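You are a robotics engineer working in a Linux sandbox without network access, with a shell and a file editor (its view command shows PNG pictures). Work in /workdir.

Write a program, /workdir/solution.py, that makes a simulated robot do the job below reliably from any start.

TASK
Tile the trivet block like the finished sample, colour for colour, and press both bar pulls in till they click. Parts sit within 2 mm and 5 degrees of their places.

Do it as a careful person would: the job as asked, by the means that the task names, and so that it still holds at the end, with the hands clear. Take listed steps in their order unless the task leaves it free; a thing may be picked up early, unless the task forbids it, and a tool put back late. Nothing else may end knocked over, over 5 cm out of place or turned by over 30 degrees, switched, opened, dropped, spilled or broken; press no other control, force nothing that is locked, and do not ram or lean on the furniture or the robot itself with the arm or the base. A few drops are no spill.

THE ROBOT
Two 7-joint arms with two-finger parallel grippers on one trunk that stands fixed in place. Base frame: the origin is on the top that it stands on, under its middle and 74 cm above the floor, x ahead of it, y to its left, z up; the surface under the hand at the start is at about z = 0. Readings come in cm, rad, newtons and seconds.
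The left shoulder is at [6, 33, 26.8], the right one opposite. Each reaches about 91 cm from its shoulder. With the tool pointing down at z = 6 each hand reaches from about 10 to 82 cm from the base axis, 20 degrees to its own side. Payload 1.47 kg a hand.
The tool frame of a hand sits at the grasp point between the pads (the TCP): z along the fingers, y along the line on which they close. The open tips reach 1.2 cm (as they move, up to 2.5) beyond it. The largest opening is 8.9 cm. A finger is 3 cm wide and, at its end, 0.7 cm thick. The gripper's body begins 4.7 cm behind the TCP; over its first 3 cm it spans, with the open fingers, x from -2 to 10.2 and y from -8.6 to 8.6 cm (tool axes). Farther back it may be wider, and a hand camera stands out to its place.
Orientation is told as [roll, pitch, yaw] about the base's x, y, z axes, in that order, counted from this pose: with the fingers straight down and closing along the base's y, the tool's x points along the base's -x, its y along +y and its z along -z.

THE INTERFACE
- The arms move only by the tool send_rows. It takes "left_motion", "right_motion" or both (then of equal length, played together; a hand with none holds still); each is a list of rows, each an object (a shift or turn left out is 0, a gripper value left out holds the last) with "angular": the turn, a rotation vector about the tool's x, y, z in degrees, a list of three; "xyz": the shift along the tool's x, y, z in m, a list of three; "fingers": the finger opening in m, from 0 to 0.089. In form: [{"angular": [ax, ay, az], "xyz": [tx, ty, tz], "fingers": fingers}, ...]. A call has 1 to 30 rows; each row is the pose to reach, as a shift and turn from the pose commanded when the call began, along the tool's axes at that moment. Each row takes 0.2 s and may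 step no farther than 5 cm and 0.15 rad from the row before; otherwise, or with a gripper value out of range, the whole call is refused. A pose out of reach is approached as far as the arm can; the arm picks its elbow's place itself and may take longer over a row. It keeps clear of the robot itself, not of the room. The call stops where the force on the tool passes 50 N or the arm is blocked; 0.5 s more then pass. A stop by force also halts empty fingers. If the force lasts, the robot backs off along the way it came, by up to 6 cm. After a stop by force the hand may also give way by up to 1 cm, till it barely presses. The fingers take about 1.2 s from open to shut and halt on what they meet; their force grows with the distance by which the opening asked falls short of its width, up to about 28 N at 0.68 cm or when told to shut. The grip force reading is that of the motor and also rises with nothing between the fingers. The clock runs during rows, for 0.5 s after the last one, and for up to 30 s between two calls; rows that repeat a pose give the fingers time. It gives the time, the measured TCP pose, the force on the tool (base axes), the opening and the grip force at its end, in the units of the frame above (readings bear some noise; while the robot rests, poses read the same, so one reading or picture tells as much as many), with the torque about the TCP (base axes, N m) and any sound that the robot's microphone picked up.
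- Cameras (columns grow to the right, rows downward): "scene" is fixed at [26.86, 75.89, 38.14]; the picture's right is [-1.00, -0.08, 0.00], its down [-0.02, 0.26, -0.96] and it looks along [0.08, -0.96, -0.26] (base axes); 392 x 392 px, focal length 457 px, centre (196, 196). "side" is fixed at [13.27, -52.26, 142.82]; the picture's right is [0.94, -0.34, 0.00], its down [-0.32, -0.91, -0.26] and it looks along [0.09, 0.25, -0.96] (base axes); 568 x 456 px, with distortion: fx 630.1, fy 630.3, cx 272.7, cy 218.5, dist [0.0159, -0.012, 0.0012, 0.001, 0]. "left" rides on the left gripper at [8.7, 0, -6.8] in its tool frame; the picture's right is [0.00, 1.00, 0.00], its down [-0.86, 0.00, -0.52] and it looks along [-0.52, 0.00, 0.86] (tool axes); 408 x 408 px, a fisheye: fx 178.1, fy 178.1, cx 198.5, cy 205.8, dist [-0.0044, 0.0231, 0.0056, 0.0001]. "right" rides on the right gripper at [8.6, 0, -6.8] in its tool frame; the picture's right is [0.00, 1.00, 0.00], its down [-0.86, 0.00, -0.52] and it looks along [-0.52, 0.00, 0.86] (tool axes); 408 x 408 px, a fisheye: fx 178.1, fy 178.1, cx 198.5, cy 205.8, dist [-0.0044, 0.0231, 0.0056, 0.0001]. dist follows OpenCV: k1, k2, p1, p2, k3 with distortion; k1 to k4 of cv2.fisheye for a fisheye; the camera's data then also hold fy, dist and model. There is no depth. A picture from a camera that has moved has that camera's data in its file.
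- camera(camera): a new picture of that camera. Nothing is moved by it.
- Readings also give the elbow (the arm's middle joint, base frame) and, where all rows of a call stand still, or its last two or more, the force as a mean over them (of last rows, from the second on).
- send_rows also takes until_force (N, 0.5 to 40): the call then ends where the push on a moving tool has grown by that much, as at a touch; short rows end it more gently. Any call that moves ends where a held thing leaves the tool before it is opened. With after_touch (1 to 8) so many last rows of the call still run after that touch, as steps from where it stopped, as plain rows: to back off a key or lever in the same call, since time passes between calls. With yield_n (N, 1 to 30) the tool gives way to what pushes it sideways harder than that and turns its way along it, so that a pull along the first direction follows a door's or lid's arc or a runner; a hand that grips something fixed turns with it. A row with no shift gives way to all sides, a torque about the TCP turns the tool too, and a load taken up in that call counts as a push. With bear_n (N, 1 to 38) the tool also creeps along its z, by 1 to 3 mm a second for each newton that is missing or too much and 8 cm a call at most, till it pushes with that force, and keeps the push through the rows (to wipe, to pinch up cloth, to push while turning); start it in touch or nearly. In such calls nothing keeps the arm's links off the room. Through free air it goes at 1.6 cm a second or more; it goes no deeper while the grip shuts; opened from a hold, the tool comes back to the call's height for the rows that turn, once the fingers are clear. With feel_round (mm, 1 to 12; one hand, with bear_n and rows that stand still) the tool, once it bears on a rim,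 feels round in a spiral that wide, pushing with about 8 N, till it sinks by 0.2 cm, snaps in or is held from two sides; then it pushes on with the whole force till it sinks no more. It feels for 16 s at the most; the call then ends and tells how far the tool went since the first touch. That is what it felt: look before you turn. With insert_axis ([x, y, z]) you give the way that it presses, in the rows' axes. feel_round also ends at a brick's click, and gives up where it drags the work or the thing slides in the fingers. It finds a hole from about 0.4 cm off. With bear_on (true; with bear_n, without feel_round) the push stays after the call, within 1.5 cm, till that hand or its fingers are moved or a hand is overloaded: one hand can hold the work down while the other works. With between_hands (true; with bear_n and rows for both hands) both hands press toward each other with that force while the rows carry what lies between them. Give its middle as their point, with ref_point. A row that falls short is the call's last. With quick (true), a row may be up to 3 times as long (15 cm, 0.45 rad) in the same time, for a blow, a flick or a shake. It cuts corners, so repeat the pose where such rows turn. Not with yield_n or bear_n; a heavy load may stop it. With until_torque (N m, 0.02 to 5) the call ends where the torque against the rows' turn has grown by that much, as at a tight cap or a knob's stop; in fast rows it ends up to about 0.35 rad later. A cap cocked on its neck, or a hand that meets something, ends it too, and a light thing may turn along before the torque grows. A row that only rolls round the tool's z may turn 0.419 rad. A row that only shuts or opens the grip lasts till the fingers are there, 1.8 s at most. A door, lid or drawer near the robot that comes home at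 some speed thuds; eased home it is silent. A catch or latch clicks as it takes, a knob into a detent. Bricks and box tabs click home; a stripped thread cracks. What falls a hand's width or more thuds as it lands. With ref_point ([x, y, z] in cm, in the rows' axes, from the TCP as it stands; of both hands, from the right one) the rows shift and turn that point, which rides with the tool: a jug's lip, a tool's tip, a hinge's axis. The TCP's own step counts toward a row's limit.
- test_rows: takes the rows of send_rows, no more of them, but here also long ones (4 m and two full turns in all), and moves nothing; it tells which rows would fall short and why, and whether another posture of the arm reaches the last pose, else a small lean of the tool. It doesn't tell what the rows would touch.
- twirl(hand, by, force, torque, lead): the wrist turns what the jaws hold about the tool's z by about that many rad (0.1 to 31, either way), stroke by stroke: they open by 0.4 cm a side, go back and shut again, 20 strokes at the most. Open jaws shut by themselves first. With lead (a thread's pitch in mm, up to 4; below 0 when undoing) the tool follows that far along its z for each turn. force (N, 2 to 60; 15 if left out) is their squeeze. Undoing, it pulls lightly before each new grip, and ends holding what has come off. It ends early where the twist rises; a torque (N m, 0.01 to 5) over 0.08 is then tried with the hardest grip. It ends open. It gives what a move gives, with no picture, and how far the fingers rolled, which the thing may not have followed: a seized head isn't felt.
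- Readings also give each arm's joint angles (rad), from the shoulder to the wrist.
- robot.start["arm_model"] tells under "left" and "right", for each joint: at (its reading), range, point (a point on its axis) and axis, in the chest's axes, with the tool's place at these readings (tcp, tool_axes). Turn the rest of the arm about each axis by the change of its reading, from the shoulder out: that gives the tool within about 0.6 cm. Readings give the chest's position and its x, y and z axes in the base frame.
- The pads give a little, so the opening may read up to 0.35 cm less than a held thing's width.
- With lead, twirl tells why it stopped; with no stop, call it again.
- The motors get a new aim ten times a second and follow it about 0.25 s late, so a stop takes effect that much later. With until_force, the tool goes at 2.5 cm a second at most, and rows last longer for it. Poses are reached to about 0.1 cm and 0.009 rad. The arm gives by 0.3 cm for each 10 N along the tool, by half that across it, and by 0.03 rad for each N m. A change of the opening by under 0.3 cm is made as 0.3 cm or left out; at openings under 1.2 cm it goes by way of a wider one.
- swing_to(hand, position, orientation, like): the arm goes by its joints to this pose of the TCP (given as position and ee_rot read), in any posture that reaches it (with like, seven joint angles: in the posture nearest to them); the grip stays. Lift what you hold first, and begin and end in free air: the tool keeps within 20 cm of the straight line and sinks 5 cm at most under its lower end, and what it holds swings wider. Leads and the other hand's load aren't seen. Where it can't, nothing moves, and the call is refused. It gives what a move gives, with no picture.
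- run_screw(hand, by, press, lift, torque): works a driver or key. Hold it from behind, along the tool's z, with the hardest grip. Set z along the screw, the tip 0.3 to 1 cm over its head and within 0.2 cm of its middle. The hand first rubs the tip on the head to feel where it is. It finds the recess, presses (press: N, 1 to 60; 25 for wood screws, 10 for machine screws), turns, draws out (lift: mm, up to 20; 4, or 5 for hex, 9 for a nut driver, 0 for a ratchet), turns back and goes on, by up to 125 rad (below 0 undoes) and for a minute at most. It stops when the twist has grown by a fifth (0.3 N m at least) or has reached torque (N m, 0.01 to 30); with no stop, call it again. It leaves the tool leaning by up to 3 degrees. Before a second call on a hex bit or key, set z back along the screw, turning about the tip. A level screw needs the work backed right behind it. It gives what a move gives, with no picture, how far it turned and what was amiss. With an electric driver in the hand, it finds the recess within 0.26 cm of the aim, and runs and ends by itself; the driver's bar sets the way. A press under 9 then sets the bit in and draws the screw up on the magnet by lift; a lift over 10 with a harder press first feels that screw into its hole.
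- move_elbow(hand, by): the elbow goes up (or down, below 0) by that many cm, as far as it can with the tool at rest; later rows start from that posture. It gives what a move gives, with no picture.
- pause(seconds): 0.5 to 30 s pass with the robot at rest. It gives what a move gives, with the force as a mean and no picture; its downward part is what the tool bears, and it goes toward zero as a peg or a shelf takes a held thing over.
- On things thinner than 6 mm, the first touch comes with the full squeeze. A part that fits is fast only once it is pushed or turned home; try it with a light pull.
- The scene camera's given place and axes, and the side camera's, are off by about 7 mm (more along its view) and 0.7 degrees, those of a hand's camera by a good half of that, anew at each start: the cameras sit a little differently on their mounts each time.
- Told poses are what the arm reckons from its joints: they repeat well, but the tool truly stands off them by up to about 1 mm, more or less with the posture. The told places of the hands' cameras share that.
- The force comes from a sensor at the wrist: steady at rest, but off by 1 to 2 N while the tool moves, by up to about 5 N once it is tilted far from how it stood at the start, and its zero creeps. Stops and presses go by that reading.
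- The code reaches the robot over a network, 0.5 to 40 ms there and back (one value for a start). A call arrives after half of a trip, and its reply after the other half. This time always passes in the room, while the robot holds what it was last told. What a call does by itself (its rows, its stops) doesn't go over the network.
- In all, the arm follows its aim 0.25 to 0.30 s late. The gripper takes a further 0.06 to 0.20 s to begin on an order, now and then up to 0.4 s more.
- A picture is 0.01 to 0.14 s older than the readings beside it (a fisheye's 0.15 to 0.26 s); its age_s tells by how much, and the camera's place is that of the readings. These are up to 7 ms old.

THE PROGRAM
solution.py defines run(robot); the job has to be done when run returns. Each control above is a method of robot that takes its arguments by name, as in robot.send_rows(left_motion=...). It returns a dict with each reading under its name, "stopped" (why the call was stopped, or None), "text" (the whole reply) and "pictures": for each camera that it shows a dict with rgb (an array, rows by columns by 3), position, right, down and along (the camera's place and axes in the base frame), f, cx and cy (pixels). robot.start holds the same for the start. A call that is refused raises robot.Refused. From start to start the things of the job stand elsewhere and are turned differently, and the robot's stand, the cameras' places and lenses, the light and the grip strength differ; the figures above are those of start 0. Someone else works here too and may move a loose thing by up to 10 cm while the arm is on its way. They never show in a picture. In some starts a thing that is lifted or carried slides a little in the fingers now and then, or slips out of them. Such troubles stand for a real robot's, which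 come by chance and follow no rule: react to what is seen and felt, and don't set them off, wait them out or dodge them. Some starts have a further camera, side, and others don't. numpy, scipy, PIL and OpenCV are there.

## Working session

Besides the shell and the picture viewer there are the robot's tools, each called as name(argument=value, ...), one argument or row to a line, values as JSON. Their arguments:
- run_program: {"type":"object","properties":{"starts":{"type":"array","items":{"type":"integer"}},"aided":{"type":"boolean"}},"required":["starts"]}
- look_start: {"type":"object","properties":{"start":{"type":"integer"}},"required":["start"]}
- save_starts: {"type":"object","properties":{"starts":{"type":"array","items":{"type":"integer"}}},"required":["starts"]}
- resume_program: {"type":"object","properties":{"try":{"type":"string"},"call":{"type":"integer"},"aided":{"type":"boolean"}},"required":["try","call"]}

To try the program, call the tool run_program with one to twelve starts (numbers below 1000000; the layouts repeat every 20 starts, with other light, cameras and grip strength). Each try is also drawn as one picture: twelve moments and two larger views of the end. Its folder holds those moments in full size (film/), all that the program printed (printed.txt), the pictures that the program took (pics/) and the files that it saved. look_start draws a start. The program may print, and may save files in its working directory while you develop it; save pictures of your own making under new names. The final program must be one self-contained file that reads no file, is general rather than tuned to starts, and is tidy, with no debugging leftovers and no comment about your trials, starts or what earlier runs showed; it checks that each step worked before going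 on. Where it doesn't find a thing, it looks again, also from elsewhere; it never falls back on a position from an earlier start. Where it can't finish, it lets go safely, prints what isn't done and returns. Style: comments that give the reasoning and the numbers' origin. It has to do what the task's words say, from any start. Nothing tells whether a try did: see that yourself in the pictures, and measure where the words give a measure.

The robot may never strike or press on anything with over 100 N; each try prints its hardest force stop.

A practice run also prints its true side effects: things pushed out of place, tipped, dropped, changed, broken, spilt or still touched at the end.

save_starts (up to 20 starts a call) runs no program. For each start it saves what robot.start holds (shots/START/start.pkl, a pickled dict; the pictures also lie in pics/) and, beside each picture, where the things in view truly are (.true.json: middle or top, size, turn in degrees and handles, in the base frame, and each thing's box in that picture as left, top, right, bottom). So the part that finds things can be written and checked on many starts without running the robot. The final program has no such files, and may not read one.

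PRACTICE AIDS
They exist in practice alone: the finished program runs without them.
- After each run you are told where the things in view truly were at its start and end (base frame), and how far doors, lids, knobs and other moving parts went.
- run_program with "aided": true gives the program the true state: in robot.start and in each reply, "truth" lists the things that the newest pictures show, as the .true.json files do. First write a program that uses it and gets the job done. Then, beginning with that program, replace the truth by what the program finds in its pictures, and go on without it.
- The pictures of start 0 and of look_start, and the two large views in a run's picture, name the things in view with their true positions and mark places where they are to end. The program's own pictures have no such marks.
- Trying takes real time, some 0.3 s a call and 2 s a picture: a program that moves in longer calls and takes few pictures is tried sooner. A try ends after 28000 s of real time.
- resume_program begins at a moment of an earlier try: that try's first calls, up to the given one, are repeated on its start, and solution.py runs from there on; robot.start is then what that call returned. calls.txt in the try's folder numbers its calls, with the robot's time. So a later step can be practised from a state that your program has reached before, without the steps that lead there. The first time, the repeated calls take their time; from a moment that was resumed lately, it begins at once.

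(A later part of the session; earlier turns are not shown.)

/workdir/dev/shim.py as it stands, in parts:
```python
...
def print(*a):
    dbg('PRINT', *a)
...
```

```bash
cd /workdir && cat src/h_pulls.py src/i_run.py; cat mk.sh; cat dev/shim.py dev/notes.py
```

```text
# ---------------------------------------------------------------- finding a fallen pull

# Points on a pull's axes, 16 on the bar and 6 on each post: place, direction, radius.
RODS = np.array([(x, 0, 0, 1, 0, 0, BAR_RADIUS) for x in np.linspace(-0.475, 0.475, 16) * BAR_LENGTH]
                + [(x, 0, -z, 0, 0, 1, POST_RADIUS) for x in (-HOLE[1], HOLE[1]) for z in (1.1, 1.6, 2.1, 2.6, 3.6, 4)])


class Change:
    """What is new in a shot since an earlier one from the same place.

    Steel has no colour of its own, and joints and edges look like rods: a pull is told by being new."""

    def __init__(self, before, after, ground):
        self.shot, self.now = after, tones(after.rgb, 0.8)
        warp = cv2.estimateAffine2D(*(shot.project(ground).reshape(-1, 2) for shot in (before, after)))[0]
        self.new = self.now - cv2.warpAffine(tones(before.rgb, 0.8), warp, after.free.shape)
        self.new -= np.median(self.new[after.free > 0], 0)
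        # Shadows change brightness too, so that counts less; 0.08 is twice the grain.
        size = np.linalg.norm(self.new - 0.6 * self.new.mean(2, keepdims=True), axis=2)
        red, green, blue = np.moveaxis(self.now, 2, 0) / HUE_WEIGHT
        like_mat, like_wood = np.maximum(green - (red + blue) / 2 - 0.1, 0), np.maximum(red - blue - 0.6, 0)
        self.steel = size ** 2 / (size ** 2 + 0.08 ** 2) * np.exp(-like_mat / 0.1 - like_wood / 0.2)

    def rods(self, points, along):
        """How much each point of RODS looks like new steel between two new edges, and which are in view."""
        shot = self.shot
        beside = np.cross(points - shot.eye.p, along)
        middle = shot.project(points)
        radius = shot.project(points + beside / np.linalg.norm(beside, axis=2, keepdims=True) * RODS[:, 6:]) - middle
        pixel = 1.2 * radius / np.linalg.norm(radius, axis=2, keepdims=True)
        both = 1.0
        for way in (-1, 1):
            inside, outside = middle + way * (radius - pixel), middle + way * (radius + pixel)
            step = np.minimum(*(np.linalg.norm(shot.read(inside, image)[0] - shot.read(outside, image)[0], axis=2)
                                for image in (self.now, self.new)))
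            steel, seen = shot.read(inside, self.steel)
            both = both * seen * np.maximum(steel, 0) * step / (step + 0.2)
        return np.sqrt(both), seen


def mean_of_views(looks):
    """The mean of (values, in view) pairs; what only one shot shows counts half."""
    return sum(values * seen for values, seen in looks) / np.maximum(sum(seen for _, seen in looks), 2)


def spot_pull(changes, middle, dice):
    """The likeliest pose of a pull within 14 cm of a point on the table: (score, pose).

    It may lie any way at all, so thousands of guesses are rated and the best ones varied ever less."""
    def rate(places, turns):
        points, along = (np.einsum("nij,mj->nmi", turns.as_matrix(), RODS[:, k:k + 3]) for k in (0, 3))
        points += places[:, None]
        rods = mean_of_views([change.rods(points, along) for change in changes])
        bar, post, other_post = (part.mean(1) for part in np.split(rods, (16, 22), axis=1))
        sunk = np.maximum(middle[2] + 0.3 - points[..., 2], 0).max(1)
        return (bar + np.sqrt(post * other_post)) / 2 - 0.3 * sunk

    # The first guesses run through two of the places where all shots show new steel.
    steps = np.arange(-14, 14, 0.5)
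    cells = np.concatenate([grid(steps, steps, z) for z in np.arange(0.5, 9, 0.5)]) + middle
    steel = mean_of_views([change.shot.sample(cells, change.steel) for change in changes])
    a, b = dice.choice(cells.reshape(-1, 3)[np.argsort(-steel.ravel())[:600]], (2, 12000))
    apt = np.argsort(np.abs(np.linalg.norm(b - a, axis=1) - 0.65 * BAR_LENGTH))[:6000]
    places, (x, y, z) = (a + b)[apt] / 2, (b - a)[apt].T
    turns = Rotation.from_euler("xyz", np.stack([dice.uniform(-np.pi, np.pi, len(apt)),
                                                 -np.arctan2(z, np.hypot(x, y)), np.arctan2(y, x)], 1))
    # The bar fixes all but the place along it and the roll, so those two vary most.
    for keep, wide, narrow in ((200, 1.5, 0.2), (200, 1.0, 0.15), (100, 0.5, 0.12), (100, 0.25, 0.1),
                               (40, 0.12, 0.08), (10, 0.06, 0.05), (4, 0.03, 0.03)):
        best = np.argsort(-rate(places, turns))[:keep].repeat(4000 // keep)
        shift, swing, roll = (dice.normal(size=(len(best), 3)) * spread
                              for spread in ([wide, narrow, narrow], [0, narrow / 5, narrow / 5], [wide, 0, 0]))
        places = places[best] + turns[best].apply(shift)
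        turns = turns[best] * Rotation.from_rotvec(swing) * Rotation.from_rotvec(roll)
    scores = rate(places, turns)
    return scores.max(), Pose(places[scores.argmax()], turns.as_matrix()[scores.argmax()])


# ---------------------------------------------------------------- fitting the pulls

PINS = 1.3            # how far the pins go into their holes
PULL_CARRY = 9.5      # TCP over the block: the pins clear the other pull
BAR_OPENING = 2.6     # 0.7 cm of play on either side of a bar
LAY_BY = (27, 5)      # in the block's frame: once the tiles are laid, the mat is free here
LYING = frame(roll=90)    # a pull on its side, with its pins toward +y


class PullFitter:
    """Takes a pull from the rack and presses it home at one end of the block.

    A pull that has fallen is laid flat on the mat, taken up from there and stood on its pins."""

    def __init__(self, bench, end):
        self.bench, self.arm, self.end = bench, bench.arm, end
        bench.racked.remove(end)
        self.stand = bench.racked_bar(end)    # where the pull stands ready
        self.last = self.stand                # where it was last known to be
        self.held = None                      # its pose in the hand
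        self.misses = []                      # the fingertips' poses in grips that failed
        self.dice = np.random.default_rng(0)
        # Should it fall, these show how everything looked without it.
        self.before = bench.looks([bench.over_block(x, y, 14) for k, x in enumerate(range(-22, 39, 12))
                                   for y in (2, 13)[::(-1) ** k]])

    def fit(self):
        """Each round brings the pull a step nearer."""
        arm, arm.clicks = self.arm, 0
        for attempt in range(24):
            try:
                if not arm.holding and self.is_in_holes():
                    return self.press()
                if arm.holding and (attempt % 2 == 0 or self.held.tilt > 1):    # it may sit askew in the fingers
                    self.lay_down()
                elif arm.holding or self.pick():
                    self.insert()
                else:
                    self.take_up()
            except Setback as setback:
                print(f"a pull: {setback}")
                if isinstance(setback, Slipped):
                    self.last = arm.pose
        raise GiveUp("a pull could not be fitted")

    # ---- taking it

    def pick(self):
        """Take the standing pull, seen from straight above; False if it is not there."""
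        bench, stand = self.bench, self.stand
        shot = bench.look_from(camera_over(stand.p, bench.height(PULL_CARRY), stand.yaw), BAR_OPENING)
        best, bar = 2.0, None    # both sides and one end, each seen by two thirds; only ends over wood show
        for along, across in product((0, -0.5, 0.5, -1, 1), (0, -0.5, 0.5)):
            seen, support = fit(BarShape(), stand * frame(along, across), [shot], (0.4, 0.4, 0, 0, 0, 3), (5, 2.5, 1.5))
            score = support.get(2, 0) + support.get(3, 0) + max(support.get(0, 0), support.get(1, 0))
            if score > best + 0.05:
                best, bar = score, seen
        return bar is not None and self.grip(bar, bar * frame(z=-1.0))

    def grip(self, pull, tips):
        """Shut on the pull with the fingertips at a pose; False if that did not work."""
        arm, hand = self.arm, tips * frame(z=TIP)
        self.bench.go(hand * frame(z=3), BAR_OPENING, carry=PULL_CARRY)
        arm.trim(hand * frame(z=3))
        arm.touch(hand, force=4.0, step=0.3)
        x, _, z = arm.pose.local(hand.p)
        self.held = frame(x, 0, z) * hand.inverse() * pull    # the pads centre and square it
        if z > -0.5 and arm.grip(2 * BAR_RADIUS, 2 * COLLAR_RADIUS):
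            return True
        arm.fingers(BAR_OPENING)
        self.misses.append(tips)
        return False

    def look_round(self, x, y):
        bench = self.bench
        middle = (bench.block * frame(x, y)).at_height(bench.mat - MAT_HEIGHT)
        ground = middle(grid((-10, 0, 10), (-10, 0, 10), BLOCK[2]))
        nearest = sorted(self.before, key=lambda shot: apart(shot.eye, middle * frame(-3)))[:4]
        changes = [Change(shot, again, ground) for shot in nearest for again in bench.looks([shot.hand])]
        return spot_pull(changes, middle.p, self.dice) if changes else (0.0, None)

    def take_up(self):
        """Find the fallen pull and bring it a step nearer to standing."""
        bench = self.bench
        found = bench.search(self.last, self.look_round)
        if not found:
            bench.find_rack()
            self.stand = bench.racked_bar(self.end)
            raise Setback("it was not found")
        self.last = pull = found[0]
        lying = min((pull * frame(yaw=turn) * LYING.inverse() for turn in (0, 180)), key=lambda pose: pose.tilt)
        flat = lying.levelled().at_height(bench.mat + BAR_RADIUS) * frame(roll=2.2)    # the collars prop the posts up
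        if lying.tilt < 20 and apart(flat, bench.block * frame(*LAY_BY)) < 5 and -260 < flat.angles[0] < -30:
            self.arm.swing_home()    # only from this posture does the wrist turn level
            if self.grip(flat * LYING, flat * frame(z=-GRIP_DEPTH)):
                self.stand_up()
        elif self.grip(pull, self.plan_grip(pull)):
            self.lay_down()

    def plan_grip(self, pull):
        """The fingertips' pose at the bar between the posts, or else at a post, wherever they have room."""
        rods = [pull * frame(x) for x in np.linspace(-2.4, 2.4, 5)]
        rods += [pull * frame(x, 0, -z, pitch=90) for x in (-HOLE[1], HOLE[1]) for z in (2.4, 2.8, 3.2)]

        def tips(rod):
            return leaned(handy(rod.levelled()) * frame(z=-GRIP_DEPTH))

        def merit(rod):
            # A level rod near the middle holds best, unless a grip there has failed.
            room = min(self.bench.room(finger_points(tips(rod), BAR_OPENING)), 0.3)
            missed = sum(apart(rod, miss) < 1 for miss in self.misses)
            return 3 * room - abs(rod.R[2, 0]) - 0.05 * math.dist(rod.p, pull.p) - missed

        return tips(max(rods, key=merit))

    def lay_down(self):
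        """Put the held pull on its side on the mat, turned so that the wrist manages this grip and the next."""
        bench, arm = self.bench, self.arm
        self.last = (bench.block * frame(*LAY_BY)).at_height(bench.mat)

        def way(yaw, turn):
            wanted = frame(yaw=yaw) * LYING * frame(yaw=turn) * self.held.inverse()
            # Leaning farther, the gripper would meet the mat; the pull topples the rest of the way.
            hand = frame(*self.last.p, *np.clip(wanted.angles, [-360, -20, -35], [360, 20, 35])) * frame(*-self.held.p)
            cramped = max(WRIST_ROOM + 3 - apart(hand * frame(z=WRIST - TIP), SHOULDER), 0)
            return wanted.tilt + max(abs(wanted.angles[0] + 150), abs(yaw + 150)) + 10 * cramped, hand

        _, hand = min((way(*turns) for turns in product(range(-240, -59, 15), (0, 180))), key=lambda found: found[0])
        bench.go(hand.at_height(bench.height(PULL_CARRY + 2)), step=2.5)
        arm.touch(hand, force=4.0, step=0.4)
        self.let_go()

    def stand_up(self):
        """Turn the hand level and set the pull on its pins' flat ends, on bare wood at the block's right end.

        That end is the one that a level hand reaches, and it is the last to get its pull."""
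        bench, arm = self.bench, self.arm
        self.last = self.stand = bench.fitted_bar(1) * frame(-2, 0, PINS)
        hand = self.stand * self.held.inverse()
        bench.go(frame(z=1.2) * hand, step=2.5, carry=PULL_CARRY)
        arm.trim(frame(z=1.2) * hand)
        arm.touch(frame(z=-0.5) * hand, step=0.1)
        self.let_go()

    def let_go(self):
        self.arm.fingers(BAR_OPENING)
        self.arm.move(self.arm.pose * frame(z=3))

    # ---- fitting it

    def insert(self):
        """Stand the held pull in its two holes and let go."""
        bench, arm = self.bench, self.arm
        self.last = bar = bench.fitted_bar(self.end)
        hover = frame(z=PINS + 1.2)
        bench.go(hover * bar * self.held.inverse(), step=2.5, carry=PULL_CARRY)
        self.check_aim()
        home = bar * self.held.inverse()
        arm.trim(hover * home)
        arm.touch(home, force=4.0)
        # The holes forgive 0.1 cm, no more than the arm's own error.  A pin on a hole's
        # edge slips in under a light push; feeling round finds the holes from 0.4 cm off.
        for options in ({}, {"feel_round": 4}):
            if arm.pose.p[2] > home.p[2] + PINS / 2:
                arm.send([arm.pose] * 8, bear_n=8, **options)
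        if arm.pose.p[2] > home.p[2] + PINS / 2:
            raise Setback("its pins did not find the holes")
        self.let_go()

    def check_aim(self):
        """See whether the bar has slid in the fingers, and that the block is still under it."""
        shot = self.arm.look()
        seen, support = fit(BarShape(), shot.hand * self.held, [shot], (0.3, 0.05, 0, 0, 0, 0), (5, 2.5, 1.5))
        if support.get(1, 0) > 0.5:    # the end under the camera
            slide = shot.hand.local(seen.p)[0] - self.held.p[0]
            self.held = self.held * frame(slide if abs(slide) > 0.35 else slide / 2)
        shot.hide(seen(corners((-7, 7), (-0.8, 0.8), (0.6, -BAR_HOME - PINS))))
        if self.bench.check_block(shot) is None:
            self.bench.find_block_again()
            raise Setback("the block was not where it had been")

    @property
    def top(self):
        """The fingertips' pose across the middle of the bar when it is home."""
        return handy(self.bench.fitted_bar(self.end) * frame(z=BAR_RADIUS, yaw=90))

    def is_in_holes(self):
        """If the pull was last at its place, feel whether it stands there."""
        bench = self.bench
        if apart(self.last, self.top) > 1.5:
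            return False
        bench.go(self.top.at_height(bench.height(PULL_CARRY)), 0.0)
        return abs(bench.feel_height(self.top, PINS + 0.3)) < PINS / 2    # there it stands 0.2 cm proud

    def press(self):
        """With the fingertips on the bar, bear on it harder and harder till it clicks."""
        bench, arm, top = self.bench, self.arm, self.top
        for force in (10, 16, 22, 28, 33, 38):    # push fits take 5 to 35 N
            if not arm.clicks:
                # Under load the arm bends aside and would cock the pins; it gives 0.015 cm for each newton.
                aim = frame(*(0.015 * arm.force[:2])) * top.at_height(arm.pose.p[2])
                arm.send([aim] * 8, bear_n=force)
        if not arm.clicks:
            arm.send([arm.pose * frame(z=-0.2)] * 3)    # 7 N more
        proud = bench.feel_height(top, 1.0)
        arm.move(arm.pose.at_height(bench.height(PULL_CARRY)))
        if not (arm.clicks and abs(proud) < 0.25):
            raise Setback("it did not click home")
        bench.pulls_home.add(self.end)


# ---------------------------------------------------------------- the job

def persist(step, *variants):
    """Try a step once with each list of arguments, till it works."""
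    for arguments in variants:
        try:
            return step(*arguments)
        except Setback as setback:
            print(setback)
            reason = setback
    raise GiveUp(reason)


def survey(bench):
    def read_colours(shift):
        bench.read_sample(shift)
        bench.take_stock(shift)

    persist(bench.calibrate, (), (), ())
    persist(bench.find_rack, (), ())
    persist(read_colours, (0,), (4,), (-4,))    # from other places the glare falls elsewhere


def lay_tiles(bench):
    # Every other row first: with no neighbours in the fingers' way, those tiles go down all the way in hand.
    tiler = Tiler(bench)
    order = sorted(bench.pockets, key=lambda pocket: (pocket.row % 2, abs(pocket.row - ROWS // 2), pocket.row))
    for pocket in [pocket for pocket in order if not tiler.lay(pocket, may_wait=True)]:
        tiler.lay(pocket)
    for pocket in bench.doubtful_pockets():
        pocket.filled = False
        tiler.lay(pocket)


def withdraw(bench):
    """Put back whatever is still in the fingers where it was taken, and lift the hand clear."""
    arm = bench.arm
    if arm.holding:
        with suppress(Setback):
            bench.go(arm.taken_at.at_height(bench.height(PULL_CARRY)))
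        with suppress(Setback):
            arm.touch(arm.pose.at_height(arm.taken_at.p[2]), force=4.0, step=0.3)
        arm.fingers(min(arm.opening + 0.8, WIDE))
    arm.follow(arm.pose.at_height(28))


def report(bench):
    undone = [str(pocket) for pocket in bench.pockets if not pocket.filled] if bench.pockets else ["all tiles"]
    undone += [f"the {side} pull" for end, side in ((-1, "left"), (1, "right")) if end not in bench.pulls_home]
    print("Not done: " + "; ".join(undone) if undone else "All tiles are laid and both pulls have clicked home.")


def run(robot):
    bench = Bench(robot)
    try:
        left = Arm(robot, "left")
        left.follow(frame(30, 42, max(left.pose.p[2], 30)))    # out of the way, ahead of its own shoulder
        survey(bench)
        lay_tiles(bench)
        for end in (-1, 1):
            PullFitter(bench, end).fit()
    except (GiveUp, Setback, robot.Refused) as reason:
        print("Stopping:", reason)
    with suppress(robot.Refused):
        withdraw(bench)
    report(bench)
#!/bin/bash
# mk.sh [extra dev files]: program + shim ; mk.sh final: program alone
cd /workdir
if [ "$1" = final ]; then cat src/[a-y]_*.py > solution.py; else cat src/[a-y]_*.py dev/shim.py dev/notes.py "$@" > solution.py; fi
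python3 -c "compile(open('/workdir/solution.py').read(),'s','exec')"


# ======== development shim (not part of the program) ========
import pickle as _pk, builtins as _bi, traceback as _tb, time as _time
np.set_printoptions(precision=2, suppress=True, linewidth=200)
_LOG, _OUT, _ST = [], open('dbg.txt', 'w'), {'t': 0, 'truth': None, 'arm': None, 'tag': ''}
def dbg(*a):
    _bi.print('%6.1f' % _ST['t'], *[('%.2f' % x if isinstance(x, (float, np.floating)) else '(%s y%.1f t%.1f)' % (x.p, x.yaw, x.tilt) if isinstance(x, Pose) else {k: np.round(v, 2).tolist() for k, v in x.items()} if isinstance(x, dict) else x) for x in a], file=_OUT, flush=True)
def print(*a):
    dbg('PRINT', *a)
def truth_near(p, units=None):
    N = {1: 'square tile', 2: 'short tile', 3: 'medium tile', 4: 'long tile'}
    T = [t for t in _ST['truth'] or [] if 'tile' in t['name'] and (units is None or t['name'] == N[units])]
    return min(T, key=lambda t: np.linalg.norm(np.array(t['centre']) + [0, 0, .5] - p)) if T else None
def terr(pose, units):
    t = truth_near(pose.p, units)
    return 'err %s dyaw %.1f tilt %s' % (pose.p - np.array(t['centre']) - [0, 0, .5], (pose.yaw - t['yaw'] + 45) % 90 - 45, t['tilt']) if t else ''
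class _Proxy:
    def __init__(s, r): s._r = r; s.start = r.start; s.Refused = r.Refused; s.n = 0; _ST['truth'] = r.start.get('truth')
    def __getattr__(s, k):
        def f(**kw):
            r = getattr(s._r, k)(**kw); s.n += 1; _ST['n'] = s.n
            _ST['t'] = r.get('t', _ST['t']); _ST['truth'] = r.get('truth', _ST['truth'])
            if 'right_force' in r: _ST['f'] = r['right_force']; _ST['j'] = np.round(r['right_joint angles'], 1)
            heard = [l for l in r['text'].split('\n') if 'heard' in l]
            if kw.get('feel_round'): dbg('   FEEL', [l for l in r['text'].split('\n') if 'left_' not in l and 'right_' not in l and 'chest' not in l])
            if heard: dbg('   HEARD', heard, repr(r.get('heard')))
            if r.get('stopped') and 'changed by as much' not in r['stopped']: dbg('   STOPPED', r['stopped'][:160])
            return r
        return f
_look = Arm.look
def _look2(self):
    reply = self.robot.camera(camera=self.side); pic = dict(reply['pictures'][self.side])
    pic.update(p=self.pose.p.copy(), R=self.pose.R @ TURN_OVER, opening=self.opening, mount=self.mount.copy(), t=_ST['t'], call=_ST['n'],
               tag='/'.join(f.name for f in _tb.extract_stack()[:-1] if f.name in {**Bench.__dict__, **Tiler.__dict__, **PullFitter.__dict__, 'search': 0} and f.name not in ('look_from', 'looks')), reply={'truth': reply.get('truth')})
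    if _ST.get('job') and _ST['job'].block: pic['block'] = (_ST['job'].block.p, _ST['job'].block.R)
    if _ST.get('tile'):
        b = _ST['job']; pic['rack'] = (b.rack.p, b.rack.R); pic['tiles'] = [(p.units, p.tile.pose.p, p.tile.pose.R, p.tile.colour, p.filled, p.tile is _ST['tile'], p.row, p.first) for p in b.pockets]
    _LOG.append(pic)
    shot = Shot(reply['pictures'][self.side], self.pose, self.opening, self.mount); shot.index = len(_LOG) - 1
    return shot
Arm.look = _look2
def after(cls, name, note):
    old = getattr(cls, name)
    def new(self, *a, **k):
        try: r = old(self, *a, **k)
        except (Setback, GiveUp) as e:
            dbg('  ', name, 'raised', repr(e), *([_ST['hand'].inverse() * self.arm.pose, _ST['f']] if name == 'pick' and 'hand' in _ST else [])); raise
        note(self, r, *a, **k); return r
    setattr(cls, name, new)
def before(cls, name, note):
    old = getattr(cls, name)
    def new(self, *a, **k):
        note(self, *a, **k); return old(self, *a, **k)
    setattr(cls, name, new)
_run = run
before(Bench, '__init__', lambda s, r: _ST.update(job=s))
def run(robot):
    t0 = _time.process_time()
    try: (globals().get('experiment') or _run)(_Proxy(robot))
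    except Exception:
        dbg(_tb.format_exc()); _bi.print(_tb.format_exc()[-700:])
    finally:
        dbg('END calls', _ST.get('n'), 'pics', len(_LOG), 'cpu', _time.process_time() - t0)
        _pk.dump(_LOG, open('log.pkl', 'wb'))
after(Bench, 'calibrate', lambda s, r: dbg('block', s.block, s.arm.mount * [1, 1, 1, 57, 57, 57], [int(p.units) for p in s.pockets], [(t['centre'], t['yaw']) for t in _ST['truth'] or [] if 'block' in t['name']]))
after(Bench, 'find_rack', lambda s, r: dbg('rack', s.block.inverse() * s.rack))
def _mc(s):
    if any(p.tile is None for p in s.pockets): return None
    tint = np.median([p.tile.colour - p.colour for p in s.pockets], 0)
    return np.array([colour_distance(p.colour + tint, p.tile.colour) for p in s.pockets])
after(Bench, 'match', lambda s, r, tiles: dbg('match', r, len(tiles), _mc(s)))
before(Tiler, 'lay', lambda s, p, **k: (_ST.update(tile=p.tile), dbg('---', str(p), np.exp(p.colour).round(), np.exp(p.tile.colour).round(), p.tile.pose, 'call', _ST['n'])))
after(Tiler, 'sight', lambda s, r, t: dbg('   sight', r, len(_LOG) - 1, t.pose, terr(t.pose, t.units)))
_search, _look_round, _settle = search, look_round, settle
def search(b, t):
    _search(b, t); dbg('   SEARCH', len(_LOG) - 1, b.block.inverse() * t.pose, 'EDGE' * t.on_edge, terr(t.pose, t.units))
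def look_round(b, t, x, y):
    r = _look_round(b, t, x, y)
    if r[0] < 0.7: dbg('     round', len(_LOG) - 1, x, y, r[0], r[1] and b.block.inverse() * r[1])
    return r
def settle(b, t, pose, shape):
    if t is not _ST['tile']: dbg('     NEIGHBOUR', t.units, b.block.inverse() * t.pose, '->', b.block.inverse() * pose, terr(pose, t.units))
    _settle(b, t, pose, shape)
before(Tiler, 'pick', lambda s, t, h, o, w: _ST.update(hand=h))
after(Tiler, 'plan_grip', lambda s, r, t, a: r is None and dbg('   NO GRIP'))
after(Tiler, 'pick', lambda s, r, t, *g: dbg('   pick', r, s.held, g[1], s.arm.opening, terr(s.arm.pose * s.held, t.units)))
after(Tiler, 'measure_held', lambda s, r, t, sh: dbg('   held', sh.index, r, terr(sh.hand * r, t.units) if r else '', 'prior', terr(sh.hand * s.held, t.units)))
after(Bench, 'check_block', lambda s, r, sh: dbg('   blockcheck', r and 2 * (r(s.block.local(sh.hand.p)) - sh.hand.p)[:2], r and 2 * (r.yaw - s.block.yaw)))
after(Bench, 'feel_height', lambda s, r, *a: dbg('   feel', r))
after(Bench, 'doubtful_pockets', lambda s, r: dbg('doubtful', [str(p) for p in r]))
before(Tiler, 'let_go', lambda s: dbg('   let_go', s.arm.pose, 'over block', s.arm.pose.p[2] - s.bench.block.p[2], _ST['f']))
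before(Tiler, 'set_aside', lambda s, t: dbg('   SET ASIDE'))
before(Tiler, 'square_up', lambda s, *a: dbg('   SQUARE UP'))
before(Arm, 'swing_home', lambda s: dbg('   MEND', s.pose, s.elbow, _ST.get('j')))
after(Arm, 'swing_home', lambda s, r: dbg('   MENDED', s.pose, s.elbow, _ST.get('j')))
before(PullFitter, 'fit', lambda s: dbg('--- pull', s.end, 'call', _ST['n']))
after(PullFitter, 'pick', lambda s, r: r or dbg('   NOT IN RACK', len(_LOG) - 1))
after(PullFitter, 'grip', lambda s, r, p, t: dbg('   bar held' if r and abs(s.held.tilt) < 1 and p.p[2] < s.bench.height(3) else '   GRIP', r, s.held, s.held.angles, s.arm.opening, s.bench.block.inverse() * t, len(_LOG) - 1))
after(PullFitter, 'look_round', lambda s, r, x, y: dbg('   PULL AT', len(_LOG) - 1, r[0], r[1] and s.bench.block.local(r[1].p), r[1] and -(s.bench.block.inverse() * r[1]).R[:, 2]))
after(PullFitter, 'lay_down', lambda s, r: dbg('   LAID', s.arm.pose, s.arm.pose.angles))
after(PullFitter, 'stand_up', lambda s, r: dbg('   STOOD', s.bench.block.inverse() * s.arm.pose, s.arm.pose.angles, 'call', _ST['n']))
after(PullFitter, 'insert', lambda s, r: dbg('   inserted', s.held))
_send = Arm.send
def _send2(self, poses, opening=None, **o):
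    _send(self, poses, opening, **o)
    if 'bear_n' in o: dbg('   bear', o, self.pose, _ST['f'])
    elif 'until_force' in o and self.holding and self.holding < 2: dbg('   bar touch', self.pose, self.pose.p[2] - _ST['job'].block.p[2] - BAR_HOME - 1.5 * (self.pose.tilt < 45))
Arm.send = _send2
```

```bash
cd /workdir && cat sm.sh ps.sh lg.sh pl.sh; ./sm.sh 027; ./ps.sh 027
```

```text
#!/bin/bash
# sm.sh run: outcome and troubles of each try
for d in runs/$1_*; do echo -n "$(basename $d): "; grep 'PRINT\|Traceback\|MEND \|SQUARE\|NO GRIP\|SET ASIDE\|doubtful \[.the' $d/dbg.txt | sed 's/  */ /g; s/ PRINT//; s/the tile of row/r/; s/, units / u/; s/ to /-/; s/it slipped out of the fingers/SLIP/; s/the fingers did not shut on it/NOSHUT/; s/All tiles are laid.*/DONE/; s/MEND .*/MEND/' | tr '\n' ';' | cut -c1-${W:-420}; echo; done | grep -v '^$'
#!/bin/bash
# ps.sh run: a one-line-per-event digest of the pull phase
r=$1; shift; [ $# -eq 0 ] && set -- $(ls runs | grep "^${r}_" | sed 's/.*start//')
for s in "$@"; do echo -n "== $s: "; sed -n '/--- pull/,$p' runs/${r}_start$s/dbg.txt | python3 -c "
import sys,re
o=[]
for l in sys.stdin:
    l=re.sub(' +',' ',l).strip(); t,_,r=l.partition(' ')
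    m=re.match
    if r.startswith('--- pull'): o.append('\n  P'+r.split()[2])
    elif r.startswith('INJECT'): o.append('inj')
    elif r.startswith('PULL AT'): o.append('at%s'%r.split()[3])
    elif r.startswith('GRIP'): o.append('g'+r.split()[1][0])
    elif r.startswith('LAID'): o.append('laid')
    elif r.startswith('STOOD'): o.append('stood')
    elif r.startswith('inserted'): o.append('ins')
    elif r.startswith('FEEL'): o.append('feelround')
    elif r.startswith('feel '): o.append('h'+r.split()[1])
    elif r.startswith('HEARD'): o.append(r.split()[-1].strip(chr(39)))
    elif r.startswith('MEND '): o.append('m')
    elif r.startswith('PRINT') and 'injected' not in r: o.append('<%s@%s>'%(r[6:50],t))
    elif r.startswith('GIVEUP') or 'Traceback' in r: o.append(r)
print(' '.join(o))
"; done
#!/bin/bash
# lg.sh run starts...: the unusual lines of the logs
r=$1; shift
for s in "$@"; do echo "== $s"; grep -v '   sight True\|   pick True\|   held\|blockcheck \[\|let_go\|feel -*0.0[0-9]\|injected\|SET ASIDE\| rack \| block (\|   bar \|inserted\|   bear\|   bar touch\|HEARD\|feel 0.[12]\|--- pull\|doubtful \[\]' /workdir/runs/${r}_start$s/dbg.txt | sed 's/\[[ 0-9.]*\] \[[ 0-9.]*\] (.*) call/call/; s/the tile of //; s/  */ /g; s/units //; s/ y0.0 t0.0//' | awk '/--- row/{h=$0;next} {if(h!=""){print h;h=""} print}' | cut -c1-${W:-150}; done
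#!/bin/bash
# pl.sh run: the pull phase of each log
r=$1; shift; [ $# -eq 0 ] && set -- $(ls runs | grep "^${r}_" | sed 's/.*start//')
for s in "$@"; do echo "== $s"; sed -n '/--- pull/,$p' runs/${r}_start$s/dbg.txt | grep -v "${V:-blockcheck \[\|bar held\|   feel \|   bear {'bear_n': [123][0-9]\| END }" | sed 's/  */ /g; s/ y0.0 t0.0//; s/All tiles.*/ALL DONE/' | cut -c1-${W:-170}; done
027_start158:  571.5 DONE;
027_start159:  63.4 r 3 u1-1: NOSHUT; 574.4 DONE;
027_start160:  91.2 r 3 u2-4: SLIP; 126.9 SET ASIDE; 457.9 MEND; 647.2 DONE;
027_start161:  569.2 DONE;
027_start162:  313.9 r 2 u1-2: the block was not where it had been; 313.9 SET ASIDE; 471.2 MEND; 492.7 r 4 u5-5: the block was not where it had been; 492.7 SET ASIDE; 563.8 r 4 u5-5: NOSHUT; 595.1 SQUARE UP; 755.7 a pull: the block was not where it had been; 765.2 a pull: the block was not where it had been; 873.0 MEND; 937.6 a pull: the block was not where it had been;1016.6 MEND;1081.7 a pull: the block was not where it had been
027_start163:  186.5 r 1 u4-5: SLIP; 203.4 r 1 u4-5: NOSHUT; 436.9 MEND; 624.3 DONE;
027_start164:  382.2 MEND; 566.5 DONE;
027_start165:  530.7 a pull: the block was not where it had been; 605.8 MEND; 666.6 a pull: the block was not where it had been; 741.7 MEND; 825.2 DONE;
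027_start166:  580.1 DONE;
027_start167:  116.8 r 3 u5-6: NOSHUT; 342.8 r 2 u3-6: SLIP; 379.1 SET ASIDE; 424.1 SET ASIDE; 432.3 MEND; 460.2 SET ASIDE; 490.5 SET ASIDE; 522.3 SET ASIDE; 523.5 r 2 u3-6: SLIP; 523.5 MEND; 564.7 SET ASIDE; 596.4 SET ASIDE; 640.8 Stopping: r 2 u3-6 could not be laid; 652.0 Not done: r 2 u3-6; the tile of row 2, units 7 to 8; the tile of row 4, units 1 to 4; the tile of row 4, units 5 to 5; the tile of row 4, units 6 to 8; the le
027_start168:  386.5 MEND; 578.3 DONE;
027_start169:  554.9 DONE;
== 158: 
  P-1 ins h0.19 snap h0.10 
  P1 ins h0.23 snap h0.11 <All tiles are laid and both pulls have click@571.5>
== 159: 
  P-1 ins h0.18 snap h0.08 
  P1 ins h0.18 snap h0.04 <All tiles are laid and both pulls have click@574.4>
== 160: 
  P-1 ins h0.21 snap h0.10 
  P1 feelround ins h0.20 snap h0.09 <All tiles are laid and both pulls have click@647.2>
== 161: 
  P-1 ins h0.20 snap h0.09 
  P1 ins h0.22 snap h0.08 <All tiles are laid and both pulls have click@569.2>
== 162: 
  P-1 ins h0.23 snap h0.09 
  P1 <a pull: the block was not where it had been@755.7> <a pull: the block was not where it had been@765.2> laid at0.33 at0.61 gF at0.67 at0.63 gT laid at0.74 m gT stood gT <a pull: the block was not where it had been@937.6> ins h-inf at0.72 gT laid at0.73 m gT stood gT <a pull: the block was not where it had been@1081.7> ins h-inf at0.73 at0.74 gT laid at0.74 m gT stood gT <a pull: the block was not found@1245.3> <a pull: the block was not found@1272.9> laid gT <a pull: the block was not where it had been@1316.5> laid at0.76 at0.74 gT laid at0.73 m gT stood gT <a pull: the block was not found@1475.2> laid gT <a pull: the block was not where it had been@1521.6> <Stopping: a pull could not be fitted@1521.6> <Not done: the right pull@1530.6>
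== 163: 
  P-1 ins h0.20 snap h0.11 
  P1 ins h0.19 snap h0.11 <All tiles are laid and both pulls have click@624.3>
== 164: 
  P-1 ins h0.21 snap h0.07 
  P1 ins h0.19 snap h0.06 <All tiles are laid and both pulls have click@566.5>
== 165: 
  P-1 ins h0.21 snap h0.07 
  P1 <a pull: the block was not where it had been@530.7> ins h-inf at0.74 at0.77 gT laid at0.76 m gT stood gT <a pull: the block was not where it had been@666.6> ins h-inf at0.74 gT laid at0.76 m gT stood gT ins h0.20 snap h0.09 <All tiles are laid and both pulls have click@825.2>
== 166: 
  P-1 ins h0.23 snap h0.06 
  P1 ins h0.21 snap h0.10 <All tiles are laid and both pulls have click@580.1>
== 167: 
== 168: 
  P-1 ins h0.20 snap h0.08 
  P1 ins h0.19 snap h0.06 <All tiles are laid and both pulls have click@578.3>
== 169: 
  P-1 ins h0.13 snap h0.04 
  P1 ins h0.16 snap h0.03 <All tiles are laid and both pulls have click@554.9>
```

```bash
cd /workdir && grep -n "blockcheck" runs/027_start162/dbg.txt | head -40; sed -n '/--- pull/,$p' runs/027_start162/dbg.txt | cut -c1-220 | head -90
```

```text
9:  74.1    blockcheck [0.03 0.16] 0.09
16:  96.1    blockcheck [0.04 0.09] 0.14
23: 119.4    blockcheck [-0.04  0.  ] 0.10
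30: 143.2    blockcheck [-0.01  0.12] 0.10
37: 165.0    blockcheck [-0.07  0.28] 0.28
44: 186.9    blockcheck [0.05 0.29] 0.57
51: 213.2    blockcheck [ 0.15 -0.2 ] 0.10
58: 236.9    blockcheck [0.26 0.02] 0.09
65: 260.3    blockcheck [ 0.19 -0.11] 0.03
72: 285.0    blockcheck [0.12 0.03] 0.05
79: 310.0    blockcheck None None
94: 407.9    blockcheck [ 0.02 -0.01] 0.52
101: 433.7    blockcheck [-0.06 -0.09] 0.13
108: 454.1    blockcheck [-0.05  0.14] 0.56
117: 489.2    blockcheck None None
139: 631.2    blockcheck [-0.03  0.06] 0.31
145: 686.0    blockcheck [-0.02  0.07] 0.33
156: 750.0    blockcheck None None
159: 759.5    blockcheck None None
182: 931.9    blockcheck None None
185: 941.5    blockcheck [0.1  0.19] 0.11
203:1076.0    blockcheck None None
206:1085.5    blockcheck [0.06 0.1 ] -0.03
225:1222.8    blockcheck None None
228:1252.0    blockcheck None None
234:1310.9    blockcheck None None
253:1454.2    blockcheck None None
259:1515.8    blockcheck None None
 669.8 --- pull -1 call 403
 681.6    bar held True ([-0.02  0.   -1.44] y0.0 t0.0) [0. 0. 0.] 1.20 ([-8.7  14.37  0.65] y1.0 t0.0) 105
 686.0    blockcheck [-0.02  0.07] 0.33
 691.3    bar touch ([27.05 -7.34  8.67] y-0.1 t0.1) 0.21
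 693.5    inserted ([-0.06 -0.   -1.44] y0.0 t0.0)
 701.6    feel 0.23
 703.8    bear {'bear_n': 10} ([27.09 -7.19 10.25] y-89.9 t0.5) [-0.7, -0.7, 10.2]
 706.0    bear {'bear_n': 16} ([27.12 -7.26 10.21] y-90.3 t0.3) [-1.0, -0.2, 15.9]
 708.1    HEARD ['heard: snap'] 'snap'
 708.1    bear {'bear_n': 22} ([27.02 -7.29 10.12] y-90.2 t0.4) [-2.1, -3.0, 23.1]
 712.5    feel 0.09
 733.7 --- pull 1 call 450
 745.4    bar held True ([ 0.04  0.   -1.52] y0.0 t0.0) [0. 0. 0.] 1.16 ([ 8.43 14.45  0.65] y0.8 t0.0) 119
 750.0    blockcheck None None
 755.7    insert raised Setback('the block was not where it had been')
 755.7 PRINT a pull: the block was not where it had been
 759.5    blockcheck None None
 765.2    insert raised Setback('the block was not where it had been')
 765.2 PRINT a pull: the block was not where it had been
 775.8    bar touch ([ 31.61 -46.39   4.83] y-165.0 t34.9) -3.63
 778.6    LAID ([ 31.13 -44.75   7.21] y-165.0 t34.8) [-165.01    0.11   34.78]
 783.2    NOT IN RACK 126
 791.3    PULL AT 130 0.33 [10.23 16.31 -1.65] [ 0.   -0.56  0.83]
 800.1    PULL AT 134 0.61 [6.91 3.85 3.61] [-0.11 -0.99  0.12]
 811.3    GRIP False ([ 1.87 -1.17 -7.02] y-115.9 t97.0) [-115.95   74.23 -116.82] 2.60 ([5.54 2.18 8.07] y83.5 t0.0) 134
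 814.7    NOT IN RACK 135
 822.4    PULL AT 139 0.67 [7.38 0.21 1.52] [-0.91 -0.   -0.41]
 832.1    PULL AT 143 0.63 [ 7.36 -0.32  1.49] [ 0.25  0.02 -0.97]
 842.9    GRIP True ([-0.02  0.   -2.13] y180.0 t14.7) [-180.      1.14   14.67] 1.20 ([ 7.36 -0.32  1.04] y89.5 t0.0) 143
 857.8    bar touch ([ 31.48 -46.08   3.68] y-164.2 t34.7) -4.78
 860.2    LAID ([ 31.05 -44.37   6.09] y-164.2 t34.7) [-164.21   -0.29   34.72]
 864.8    NOT IN RACK 144
 873.0    PULL AT 148 0.74 [27.35  4.4  -2.35] [0.96 0.27 0.  ]
 873.0    MEND ([ 39.97 -42.98  17.77] y-90.1 t0.2) [-1.18, -50.27, 49.9] [ 0.9 -0.7 -1.1  2.5 -0.7  1.2 -1.3]
 878.8    MENDED ([ 37.47 -11.55  29.93] y0.2 t0.3) [4.39, -38.31, 55.99] [ 1.  -0.3 -0.3  2.2 -0.1  1.3 -2.4]
 892.8    GRIP True ([-0.01  0.   -2.08] y-0.0 t90.0) [ 0.  0. 90.] 1.20 ([27.37  4.41 -2.87] y-74.4 t2.2) 148
 904.4    bar touch ([ 28.92 -35.18   8.42] y-179.9 t90.1) 1.46
 906.6    STOOD ([17.94  1.98  4.59] y-89.7 t90.1) [-179.91   -0.23  -90.13] call 549
 930.1    GRIP True ([-0.01  0.   -1.42] y0.0 t0.0) [0. 0. 0.] 1.16 ([13.19  2.02  3.45] y-89.6 t0.0) 149
 931.9    blockcheck None None
 937.6    insert raised Setback('the block was not where it had been')
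 937.6 PRINT a pull: the block was not where it had been
 941.5    blockcheck [0.1  0.19] 0.11
 948.5    bar touch ([ 26.75 -33.2    8.38] y179.8 t0.2) -0.08
 951.6    inserted ([-0.08 -0.   -1.42] y0.0 t0.0)
 961.6    feel -inf
 965.6    NOT IN RACK 154
 975.3    PULL AT 158 0.72 [19.56  0.14 -2.35] [1.   0.07 0.03]
 988.1    GRIP True ([-0.1  -0.   -2.02] y180.0 t91.8) [-180.     -0.62  -91.81] 1.20 ([19.56  0.14 -2.8 ] y-85.9 t0.0) 158
 997.7    bar touch ([ 31.79 -47.35   3.62] y-149.8 t1.8) -4.84
 998.8    bar touch ([ 31.81 -47.34   3.5 ] y-149.8 t1.8) -4.96
1001.1    LAID ([ 31.9  -47.51   6.5 ] y-149.8 t2.0) [-149.83   -0.52   -1.89]
1006.9    NOT IN RACK 159
1016.6    PULL AT 163 0.73 [26.93  4.92 -2.29] [0.88 0.48 0.04]
1016.6    MEND ([ 39.87 -42.88  17.76] y-90.0 t0.1) [0.2, -36.99, 55.69] [ 0.2 -0.4 -0.5  2.5 -0.2  1.  -1.7]
1022.1    MENDED ([ 37.38 -11.61  29.97] y0.0 t0.2) [4.3, -38.49, 56.0] [ 1.  -0.4 -0.3  2.2 -0.1  1.3 -2.4]
1036.2    GRIP True ([-0.06  0.   -2.09] y-0.0 t90.0) [ 0.  0. 90.] 1.20 ([26.94  4.92 -2.87] y-61.2 t2.2) 163
1048.3    bar touch ([ 28.73 -35.27   8.39] y179.8 t90.3) 1.43
1050.7    STOOD ([17.98  1.9   4.6 ] y-89.8 t89.8) [-180.09   -0.11  -89.78] call 621
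1074.2    GRIP True ([-0.03  0.   -1.45] y0.0 t0.0) [0. 0. 0.] 1.16 ([13.11  2.25  3.45] y-89.7 t0.0) 164
1076.0    blockcheck None None
1081.7    insert raised Setback('the block was not where it had been')
1081.7 PRINT a pull: the block was not where it had been
1085.5    blockcheck [0.06 0.1 ] -0.03
1090.6    bar touch ([ 26.84 -33.1    8.38] y179.7 t0.5) -0.08
1093.5    inserted ([-0.07 -0.   -1.45] y0.0 t0.0)
1103.5    feel -inf
1107.5    NOT IN RACK 169
1117.2    PULL AT 173 0.73 [19.95 -0.48 -2.21] [ 1.   -0.   -0.04]
1126.7    PULL AT 177 0.74 [19.95 -0.51 -2.27] [1.   0.   0.03]
1139.5    GRIP True ([-0.01  0.   -2.01] y180.0 t91.5) [-180.     -0.52  -91.52] 1.20 ([19.95 -0.51 -2.72] y-89.8 t0.0) 177
1149.1    bar touch ([ 31.82 -47.21   3.67] y-150.0 t1.4) -4.79
1150.1    bar touch ([ 31.81 -47.23   3.5 ] y-150.0 t1.4) -4.96
1152.5    LAID ([ 31.89 -47.35   6.51] y-150.0 t1.8) [-150.    -0.8   -1.6]
1158.3    NOT IN RACK 178
1168.0    PULL AT 182 0.74 [26.97  4.94 -2.34] [0.87 0.49 0.01]
1168.0    MEND ([ 39.96 -42.85  17.75] y-89.6 t0.5) [0.59, -36.42, 55.92] [ 0.2 -0.4 -0.5  2.5 -0.2  1.  -1.7]
1173.5    MENDED ([ 37.43 -11.58  29.96] y0.1 t0.3) [4.3, -38.28, 56.0] [ 1.  -0.3 -0.3  2.2 -0.1  1.3 -2.4]
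1185.2    GRIP True ([-0.04  0.   -2.1 ] y-0.0 t90.0) [ 0.  0. 90.] 1.20 ([26.99  4.95 -2.87] y-60.9 t2.2) 182
1197.2    bar touch ([ 28.83 -35.17   8.43] y179.9 t90.0) 1.47
1199.6    STOOD ([17.94  1.89  4.6 ] y-90.0 t90.3) [-180.21    0.11  -90.3 ] call 697
1221.0    GRIP True ([ 0.   -0.   -1.47] y0.0 t0.0) [0. 0. 0.] 1.16 ([13.18  2.06  3.45] y-89.8 t0.0) 183
1222.8    blockcheck None None
1245.3    insert raised Setback('the block was not found')
1245.3 PRINT a pull: the block was not found
1252.0    blockcheck None None
1272.9    insert raised Setback('the block was not found')
1272.9 PRINT a pull: the block was not found
1286.9    bar touch ([ 31.44 -46.43   4.78] y-165.2 t34.7) -3.68
1289.9    LAID ([ 31.01 -44.75   7.2 ] y-165.1 t35.0) [-165.07   -0.11   35.01]
```

```bash
cd /workdir && sed -n '/1289.9    LAID/,$p' runs/027_start162/dbg.txt | cut -c1-420 | head -40; grep -h "FEEL" runs/02[4-7]_*/dbg.txt | cut -c1-330 | head -20
```

```text
1289.9    LAID ([ 31.01 -44.75   7.2 ] y-165.1 t35.0) [-165.07   -0.11   35.01]
1308.3    GRIP True ([-0.03 -0.   -1.49] y0.0 t0.0) [0. 0. 0.] 1.16 ([13.06  1.9   3.45] y-89.9 t0.0) 200
1310.9    blockcheck None None
1316.5    insert raised Setback('the block was not where it had been')
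1316.5 PRINT a pull: the block was not where it had been
1326.7    bar touch ([ 31.72 -46.54   5.74] y-165.0 t34.9) -2.72
1329.7    LAID ([ 31.24 -44.88   8.14] y-165.2 t34.7) [-165.24    0.11   34.72]
1337.5    NOT IN RACK 204
1348.2    PULL AT 208 0.76 [19.84 -1.94 -2.38] [ 1. -0.  0.]
1358.2    PULL AT 212 0.74 [19.86 -1.92 -2.27] [ 1.   -0.   -0.03]
1367.8    GRIP True ([ 0.02  0.   -2.09] y180.0 t88.4) [-180.      0.72  -88.42] 1.20 ([19.86 -1.92 -2.72] y-90.3 t0.0) 212
1377.5    bar touch ([ 31.84 -47.24   3.62] y-149.6 t1.5) -4.84
1379.9    LAID ([ 31.74 -47.16   6.62] y-149.7 t1.5) [-149.71    0.52    1.43]
1385.7    NOT IN RACK 213
1395.2    PULL AT 217 0.73 [27.02  4.93 -2.55] [0.86 0.5  0.08]
1395.2    MEND ([ 39.91 -42.8   17.79] y-89.7 t0.1) [-0.91, -43.7, 53.72] [ 0.7 -0.5 -0.9  2.5 -0.5  1.  -1.5]
1400.9    MENDED ([ 37.42 -11.57  29.94] y0.1 t0.4) [4.41, -38.4, 56.01] [ 1.  -0.4 -0.3  2.2 -0.1  1.3 -2.4]
1414.5    GRIP True ([-0.05 -0.   -2.08] y-0.0 t90.0) [ 0.  0. 90.] 1.20 ([27.03  4.94 -2.87] y-59.7 t2.2) 217
1426.5    bar touch ([ 28.91 -35.31   8.4 ] y179.6 t90.0) 1.44
1428.9    STOOD ([17.97  1.97  4.61] y-89.7 t89.9) [-179.98   -0.11  -89.9 ] call 808
1452.4    GRIP True ([-0.05  0.   -1.48] y0.0 t0.0) [0. 0. 0.] 1.16 ([13.22  2.06  3.45] y-89.4 t0.0) 218
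1454.2    blockcheck None None
1475.2    insert raised Setback('the block was not found')
1475.2 PRINT a pull: the block was not found
1490.0    bar touch ([ 31.68 -46.59   4.77] y-165.2 t34.8) -3.69
1493.7    LAID ([ 31.19 -45.03   7.24] y-165.4 t35.2) [-165.41   -0.17   35.18]
1514.0    GRIP True ([ 0.03  0.   -1.51] y0.0 t0.0) [0. 0. 0.] 1.12 ([12.89  1.7   3.45] y-90.0 t0.0) 227
1515.8    blockcheck None None
1521.6    insert raised Setback('the block was not where it had been')
1521.6 PRINT a pull: the block was not where it had been
1521.6 PRINT Stopping: a pull could not be fitted
1528.2    bar touch ([ 28.75 -33.26   9.72] y179.7 t0.5) 1.26
1530.6 PRINT Not done: the right pull
1530.6 END calls 856 pics 231 cpu 103.58
 595.7    FEEL ['t: 595.7', "right joints allow a turn about the tool's z of: [5.411, -1.571]", 'the right tool went since the first touch: [-0.27, -0.35, -0.56]', 'stopped in row 8 (right hand): it sank and bears again, or is held from two sides; the commanded pose is now the measured one']
 611.3    FEEL ['t: 611.3', "right joints allow a turn about the tool's z of: [4.887, -1.745]", 'the right tool went since the first touch: [-0.11, -0.05, -1.05]', 'stopped in row 8 (right hand): it sank and bears again, or is held from two sides; the commanded pose is now the measured one']
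 608.7    FEEL ['t: 608.7', "right joints allow a turn about the tool's z of: [5.236, -1.745]", 'the right tool went since the first touch: [-0.25, 0.11, -1.11]', 'stopped in row 8 (right hand): it sank and bears again, or is held from two sides; the commanded pose is now the measured one']
 688.9    FEEL ['t: 688.9', "right joints allow a turn about the tool's z of: [2.443, -3.84]", 'the right tool went since the first touch: [-0.2, 0.34, -2.12]', 'stopped in row 8 (right hand): it sank and bears again, or is held from two sides; the commanded pose is now the measured one']
 623.5    FEEL ['t: 623.5', "right joints allow a turn about the tool's z of: [3.491, -3.84]", 'the right tool went since the first touch: [-0.15, 0.07, -0.92]', 'stopped in row 8 (right hand): it sank and bears again, or is held from two sides; the commanded pose is now the measured one']
```

```bash
cd /workdir && for d in runs/02[5-7]_*; do echo -n "$(basename $d) "; grep -h "blockcheck \[" $d/dbg.txt | python3 -c "
import sys,re,numpy as np
v=[[float(x) for x in re.findall(r'-?\d+\.\d*',l.split('blockcheck')[1])] for l in sys.stdin]
v=np.array([x for x in v if len(x)==3])
if len(v): print(len(v),'rms',np.sqrt((v**2).mean(0)).round(2),'max',np.linalg.norm(v[:,:2],axis=1).max().round(2))
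else: print()
"; done; grep -h ' block (' runs/027_*/dbg.txt | cut -c1-200
```

```text
025_start144 
026_start144 18 rms [0.04 0.03 0.07] max 0.14
026_start151 18 rms [0.03 0.05 0.07] max 0.13
026_start152 18 rms [0.07 0.06 0.1 ] max 0.14
026_start153 18 rms [0.04 0.05 0.09] max 0.15
026_start154 18 rms [0.06 0.04 0.07] max 0.19
026_start155 18 rms [0.06 0.04 0.08] max 0.19
026_start156 19 rms [0.04 0.03 0.08] max 0.1
026_start157 18 rms [0.05 0.04 0.14] max 0.13
027_start158 18 rms [0.06 0.03 0.08] max 0.12
027_start159 18 rms [0.06 0.04 0.1 ] max 0.15
027_start160 18 rms [0.07 0.04 0.09] max 0.2
027_start161 18 rms [0.07 0.06 0.1 ] max 0.18
027_start162 17 rms [0.1  0.14 0.28] max 0.29
027_start163 18 rms [0.03 0.03 0.06] max 0.11
027_start164 18 rms [0.03 0.04 0.09] max 0.12
027_start165 20 rms [0.03 0.03 0.08] max 0.1
027_start166 18 rms [0.07 0.05 0.11] max 0.21
027_start167 11 rms [0.05 0.05 0.1 ] max 0.12
027_start168 18 rms [0.03 0.04 0.12] max 0.09
027_start169 18 rms [0.03 0.04 0.15] max 0.12
  27.0 block ([ 27.42 -21.97   3.8 ] y-89.8 t0.0) [-0.26 -0.19 -1.15  0.14  0.   -0.32] [3, 2, 3, 2, 4, 2, 1, 3, 2, 2, 4, 1, 3, 2, 3, 3] [([27.5, -22.0, 2.6], -90.0)]
  25.3 block ([ 27.49 -21.9    3.86] y-89.9 t0.0) [ 0.06  0.51 -0.26  0.01  0.3   0.22] [3, 2, 3, 2, 4, 2, 1, 3, 2, 2, 4, 1, 3, 2, 3, 3] [([27.5, -22.0, 2.6], -90.0)]
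  29.9 block ([ 27.49 -22.03   3.82] y-89.8 t0.0) [-0.53  0.18  0.32  0.36  0.19  0.12] [3, 2, 3, 2, 4, 2, 1, 3, 2, 2, 4, 1, 3, 2, 3, 3] [([27.5, -22.0, 2.6], -90.0)]
  30.6 block ([ 27.49 -22.03   3.84] y-89.8 t0.0) [ 0.19 -0.02 -0.67  0.07  0.7  -0.58] [3, 2, 3, 2, 4, 2, 1, 3, 2, 2, 4, 1, 3, 2, 3, 3] [([27.5, -22.0, 2.6], -90.0)]
  30.1 block ([ 26.94 -20.24   3.81] y-90.1 t0.0) [-0.28 -0.06  0.52 -0.11  0.74  0.09] [3, 2, 3, 2, 4, 2, 1, 3, 2, 2, 4, 1, 3, 2, 3, 3] [([27.0, -20.1, 2.6], -90.0)]
  29.8 block ([ 27.31 -20.86   3.83] y-89.6 t0.0) [ 0.12 -0.05 -0.66  0.16  0.02  0.09] [3, 2, 3, 2, 4, 2, 1, 3, 2, 2, 4, 1, 3, 2, 3, 3] [([27.3, -20.9, 2.6], -90.0)]
  29.3 block ([ 27.58 -21.93   3.9 ] y-89.9 t0.0) [ 0.32  0.24 -0.78 -0.41  0.05 -0.04] [3, 2, 3, 2, 4, 2, 1, 3, 2, 2, 4, 1, 3, 2, 3, 3] [([27.5, -22.0, 2.6], -90.0)]
  25.7 block ([ 27.5  -22.01   3.85] y-89.8 t0.0) [ 0.31 -0.07  0.8   0.04 -0.04 -0.01] [3, 2, 3, 2, 4, 2, 1, 3, 2, 2, 4, 1, 3, 2, 3, 3] [([27.5, -22.0, 2.6], -90.0)]
  25.2 block ([ 27.48 -22.03   3.82] y-89.8 t0.0) [ 0.28 -0.12  0.63  0.12 -0.08  0.33] [3, 2, 3, 2, 4, 2, 1, 3, 2, 2, 4, 1, 3, 2, 3, 3] [([27.5, -22.0, 2.6], -90.0)]
  30.1 block ([ 27.52 -21.99   3.86] y-89.6 t0.0) [-0.23  0.16 -0.35  0.12  0.35 -0.73] [3, 2, 3, 2, 4, 2, 1, 3, 2, 2, 4, 1, 3, 2, 3, 3] [([27.5, -22.0, 2.6], -90.0)]
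  29.8 block ([ 27.09 -20.25   3.87] y-89.4 t0.0) [-0.17  0.4   0.67  0.3  -0.1  -0.42] [3, 2, 3, 2, 4, 2, 1, 3, 2, 2, 4, 1, 3, 2, 3, 3] [([27.1, -20.3, 2.6], -89.0)]
  30.2 block ([ 27.58 -21.96   3.91] y-90.0 t0.0) [-0.21  0.12  0.07 -0.21  0.16  0.01] [3, 2, 3, 2, 4, 2, 1, 3, 2, 2, 4, 1, 3, 2, 3, 3] [([27.5, -22.0, 2.6], -90.0)]
```

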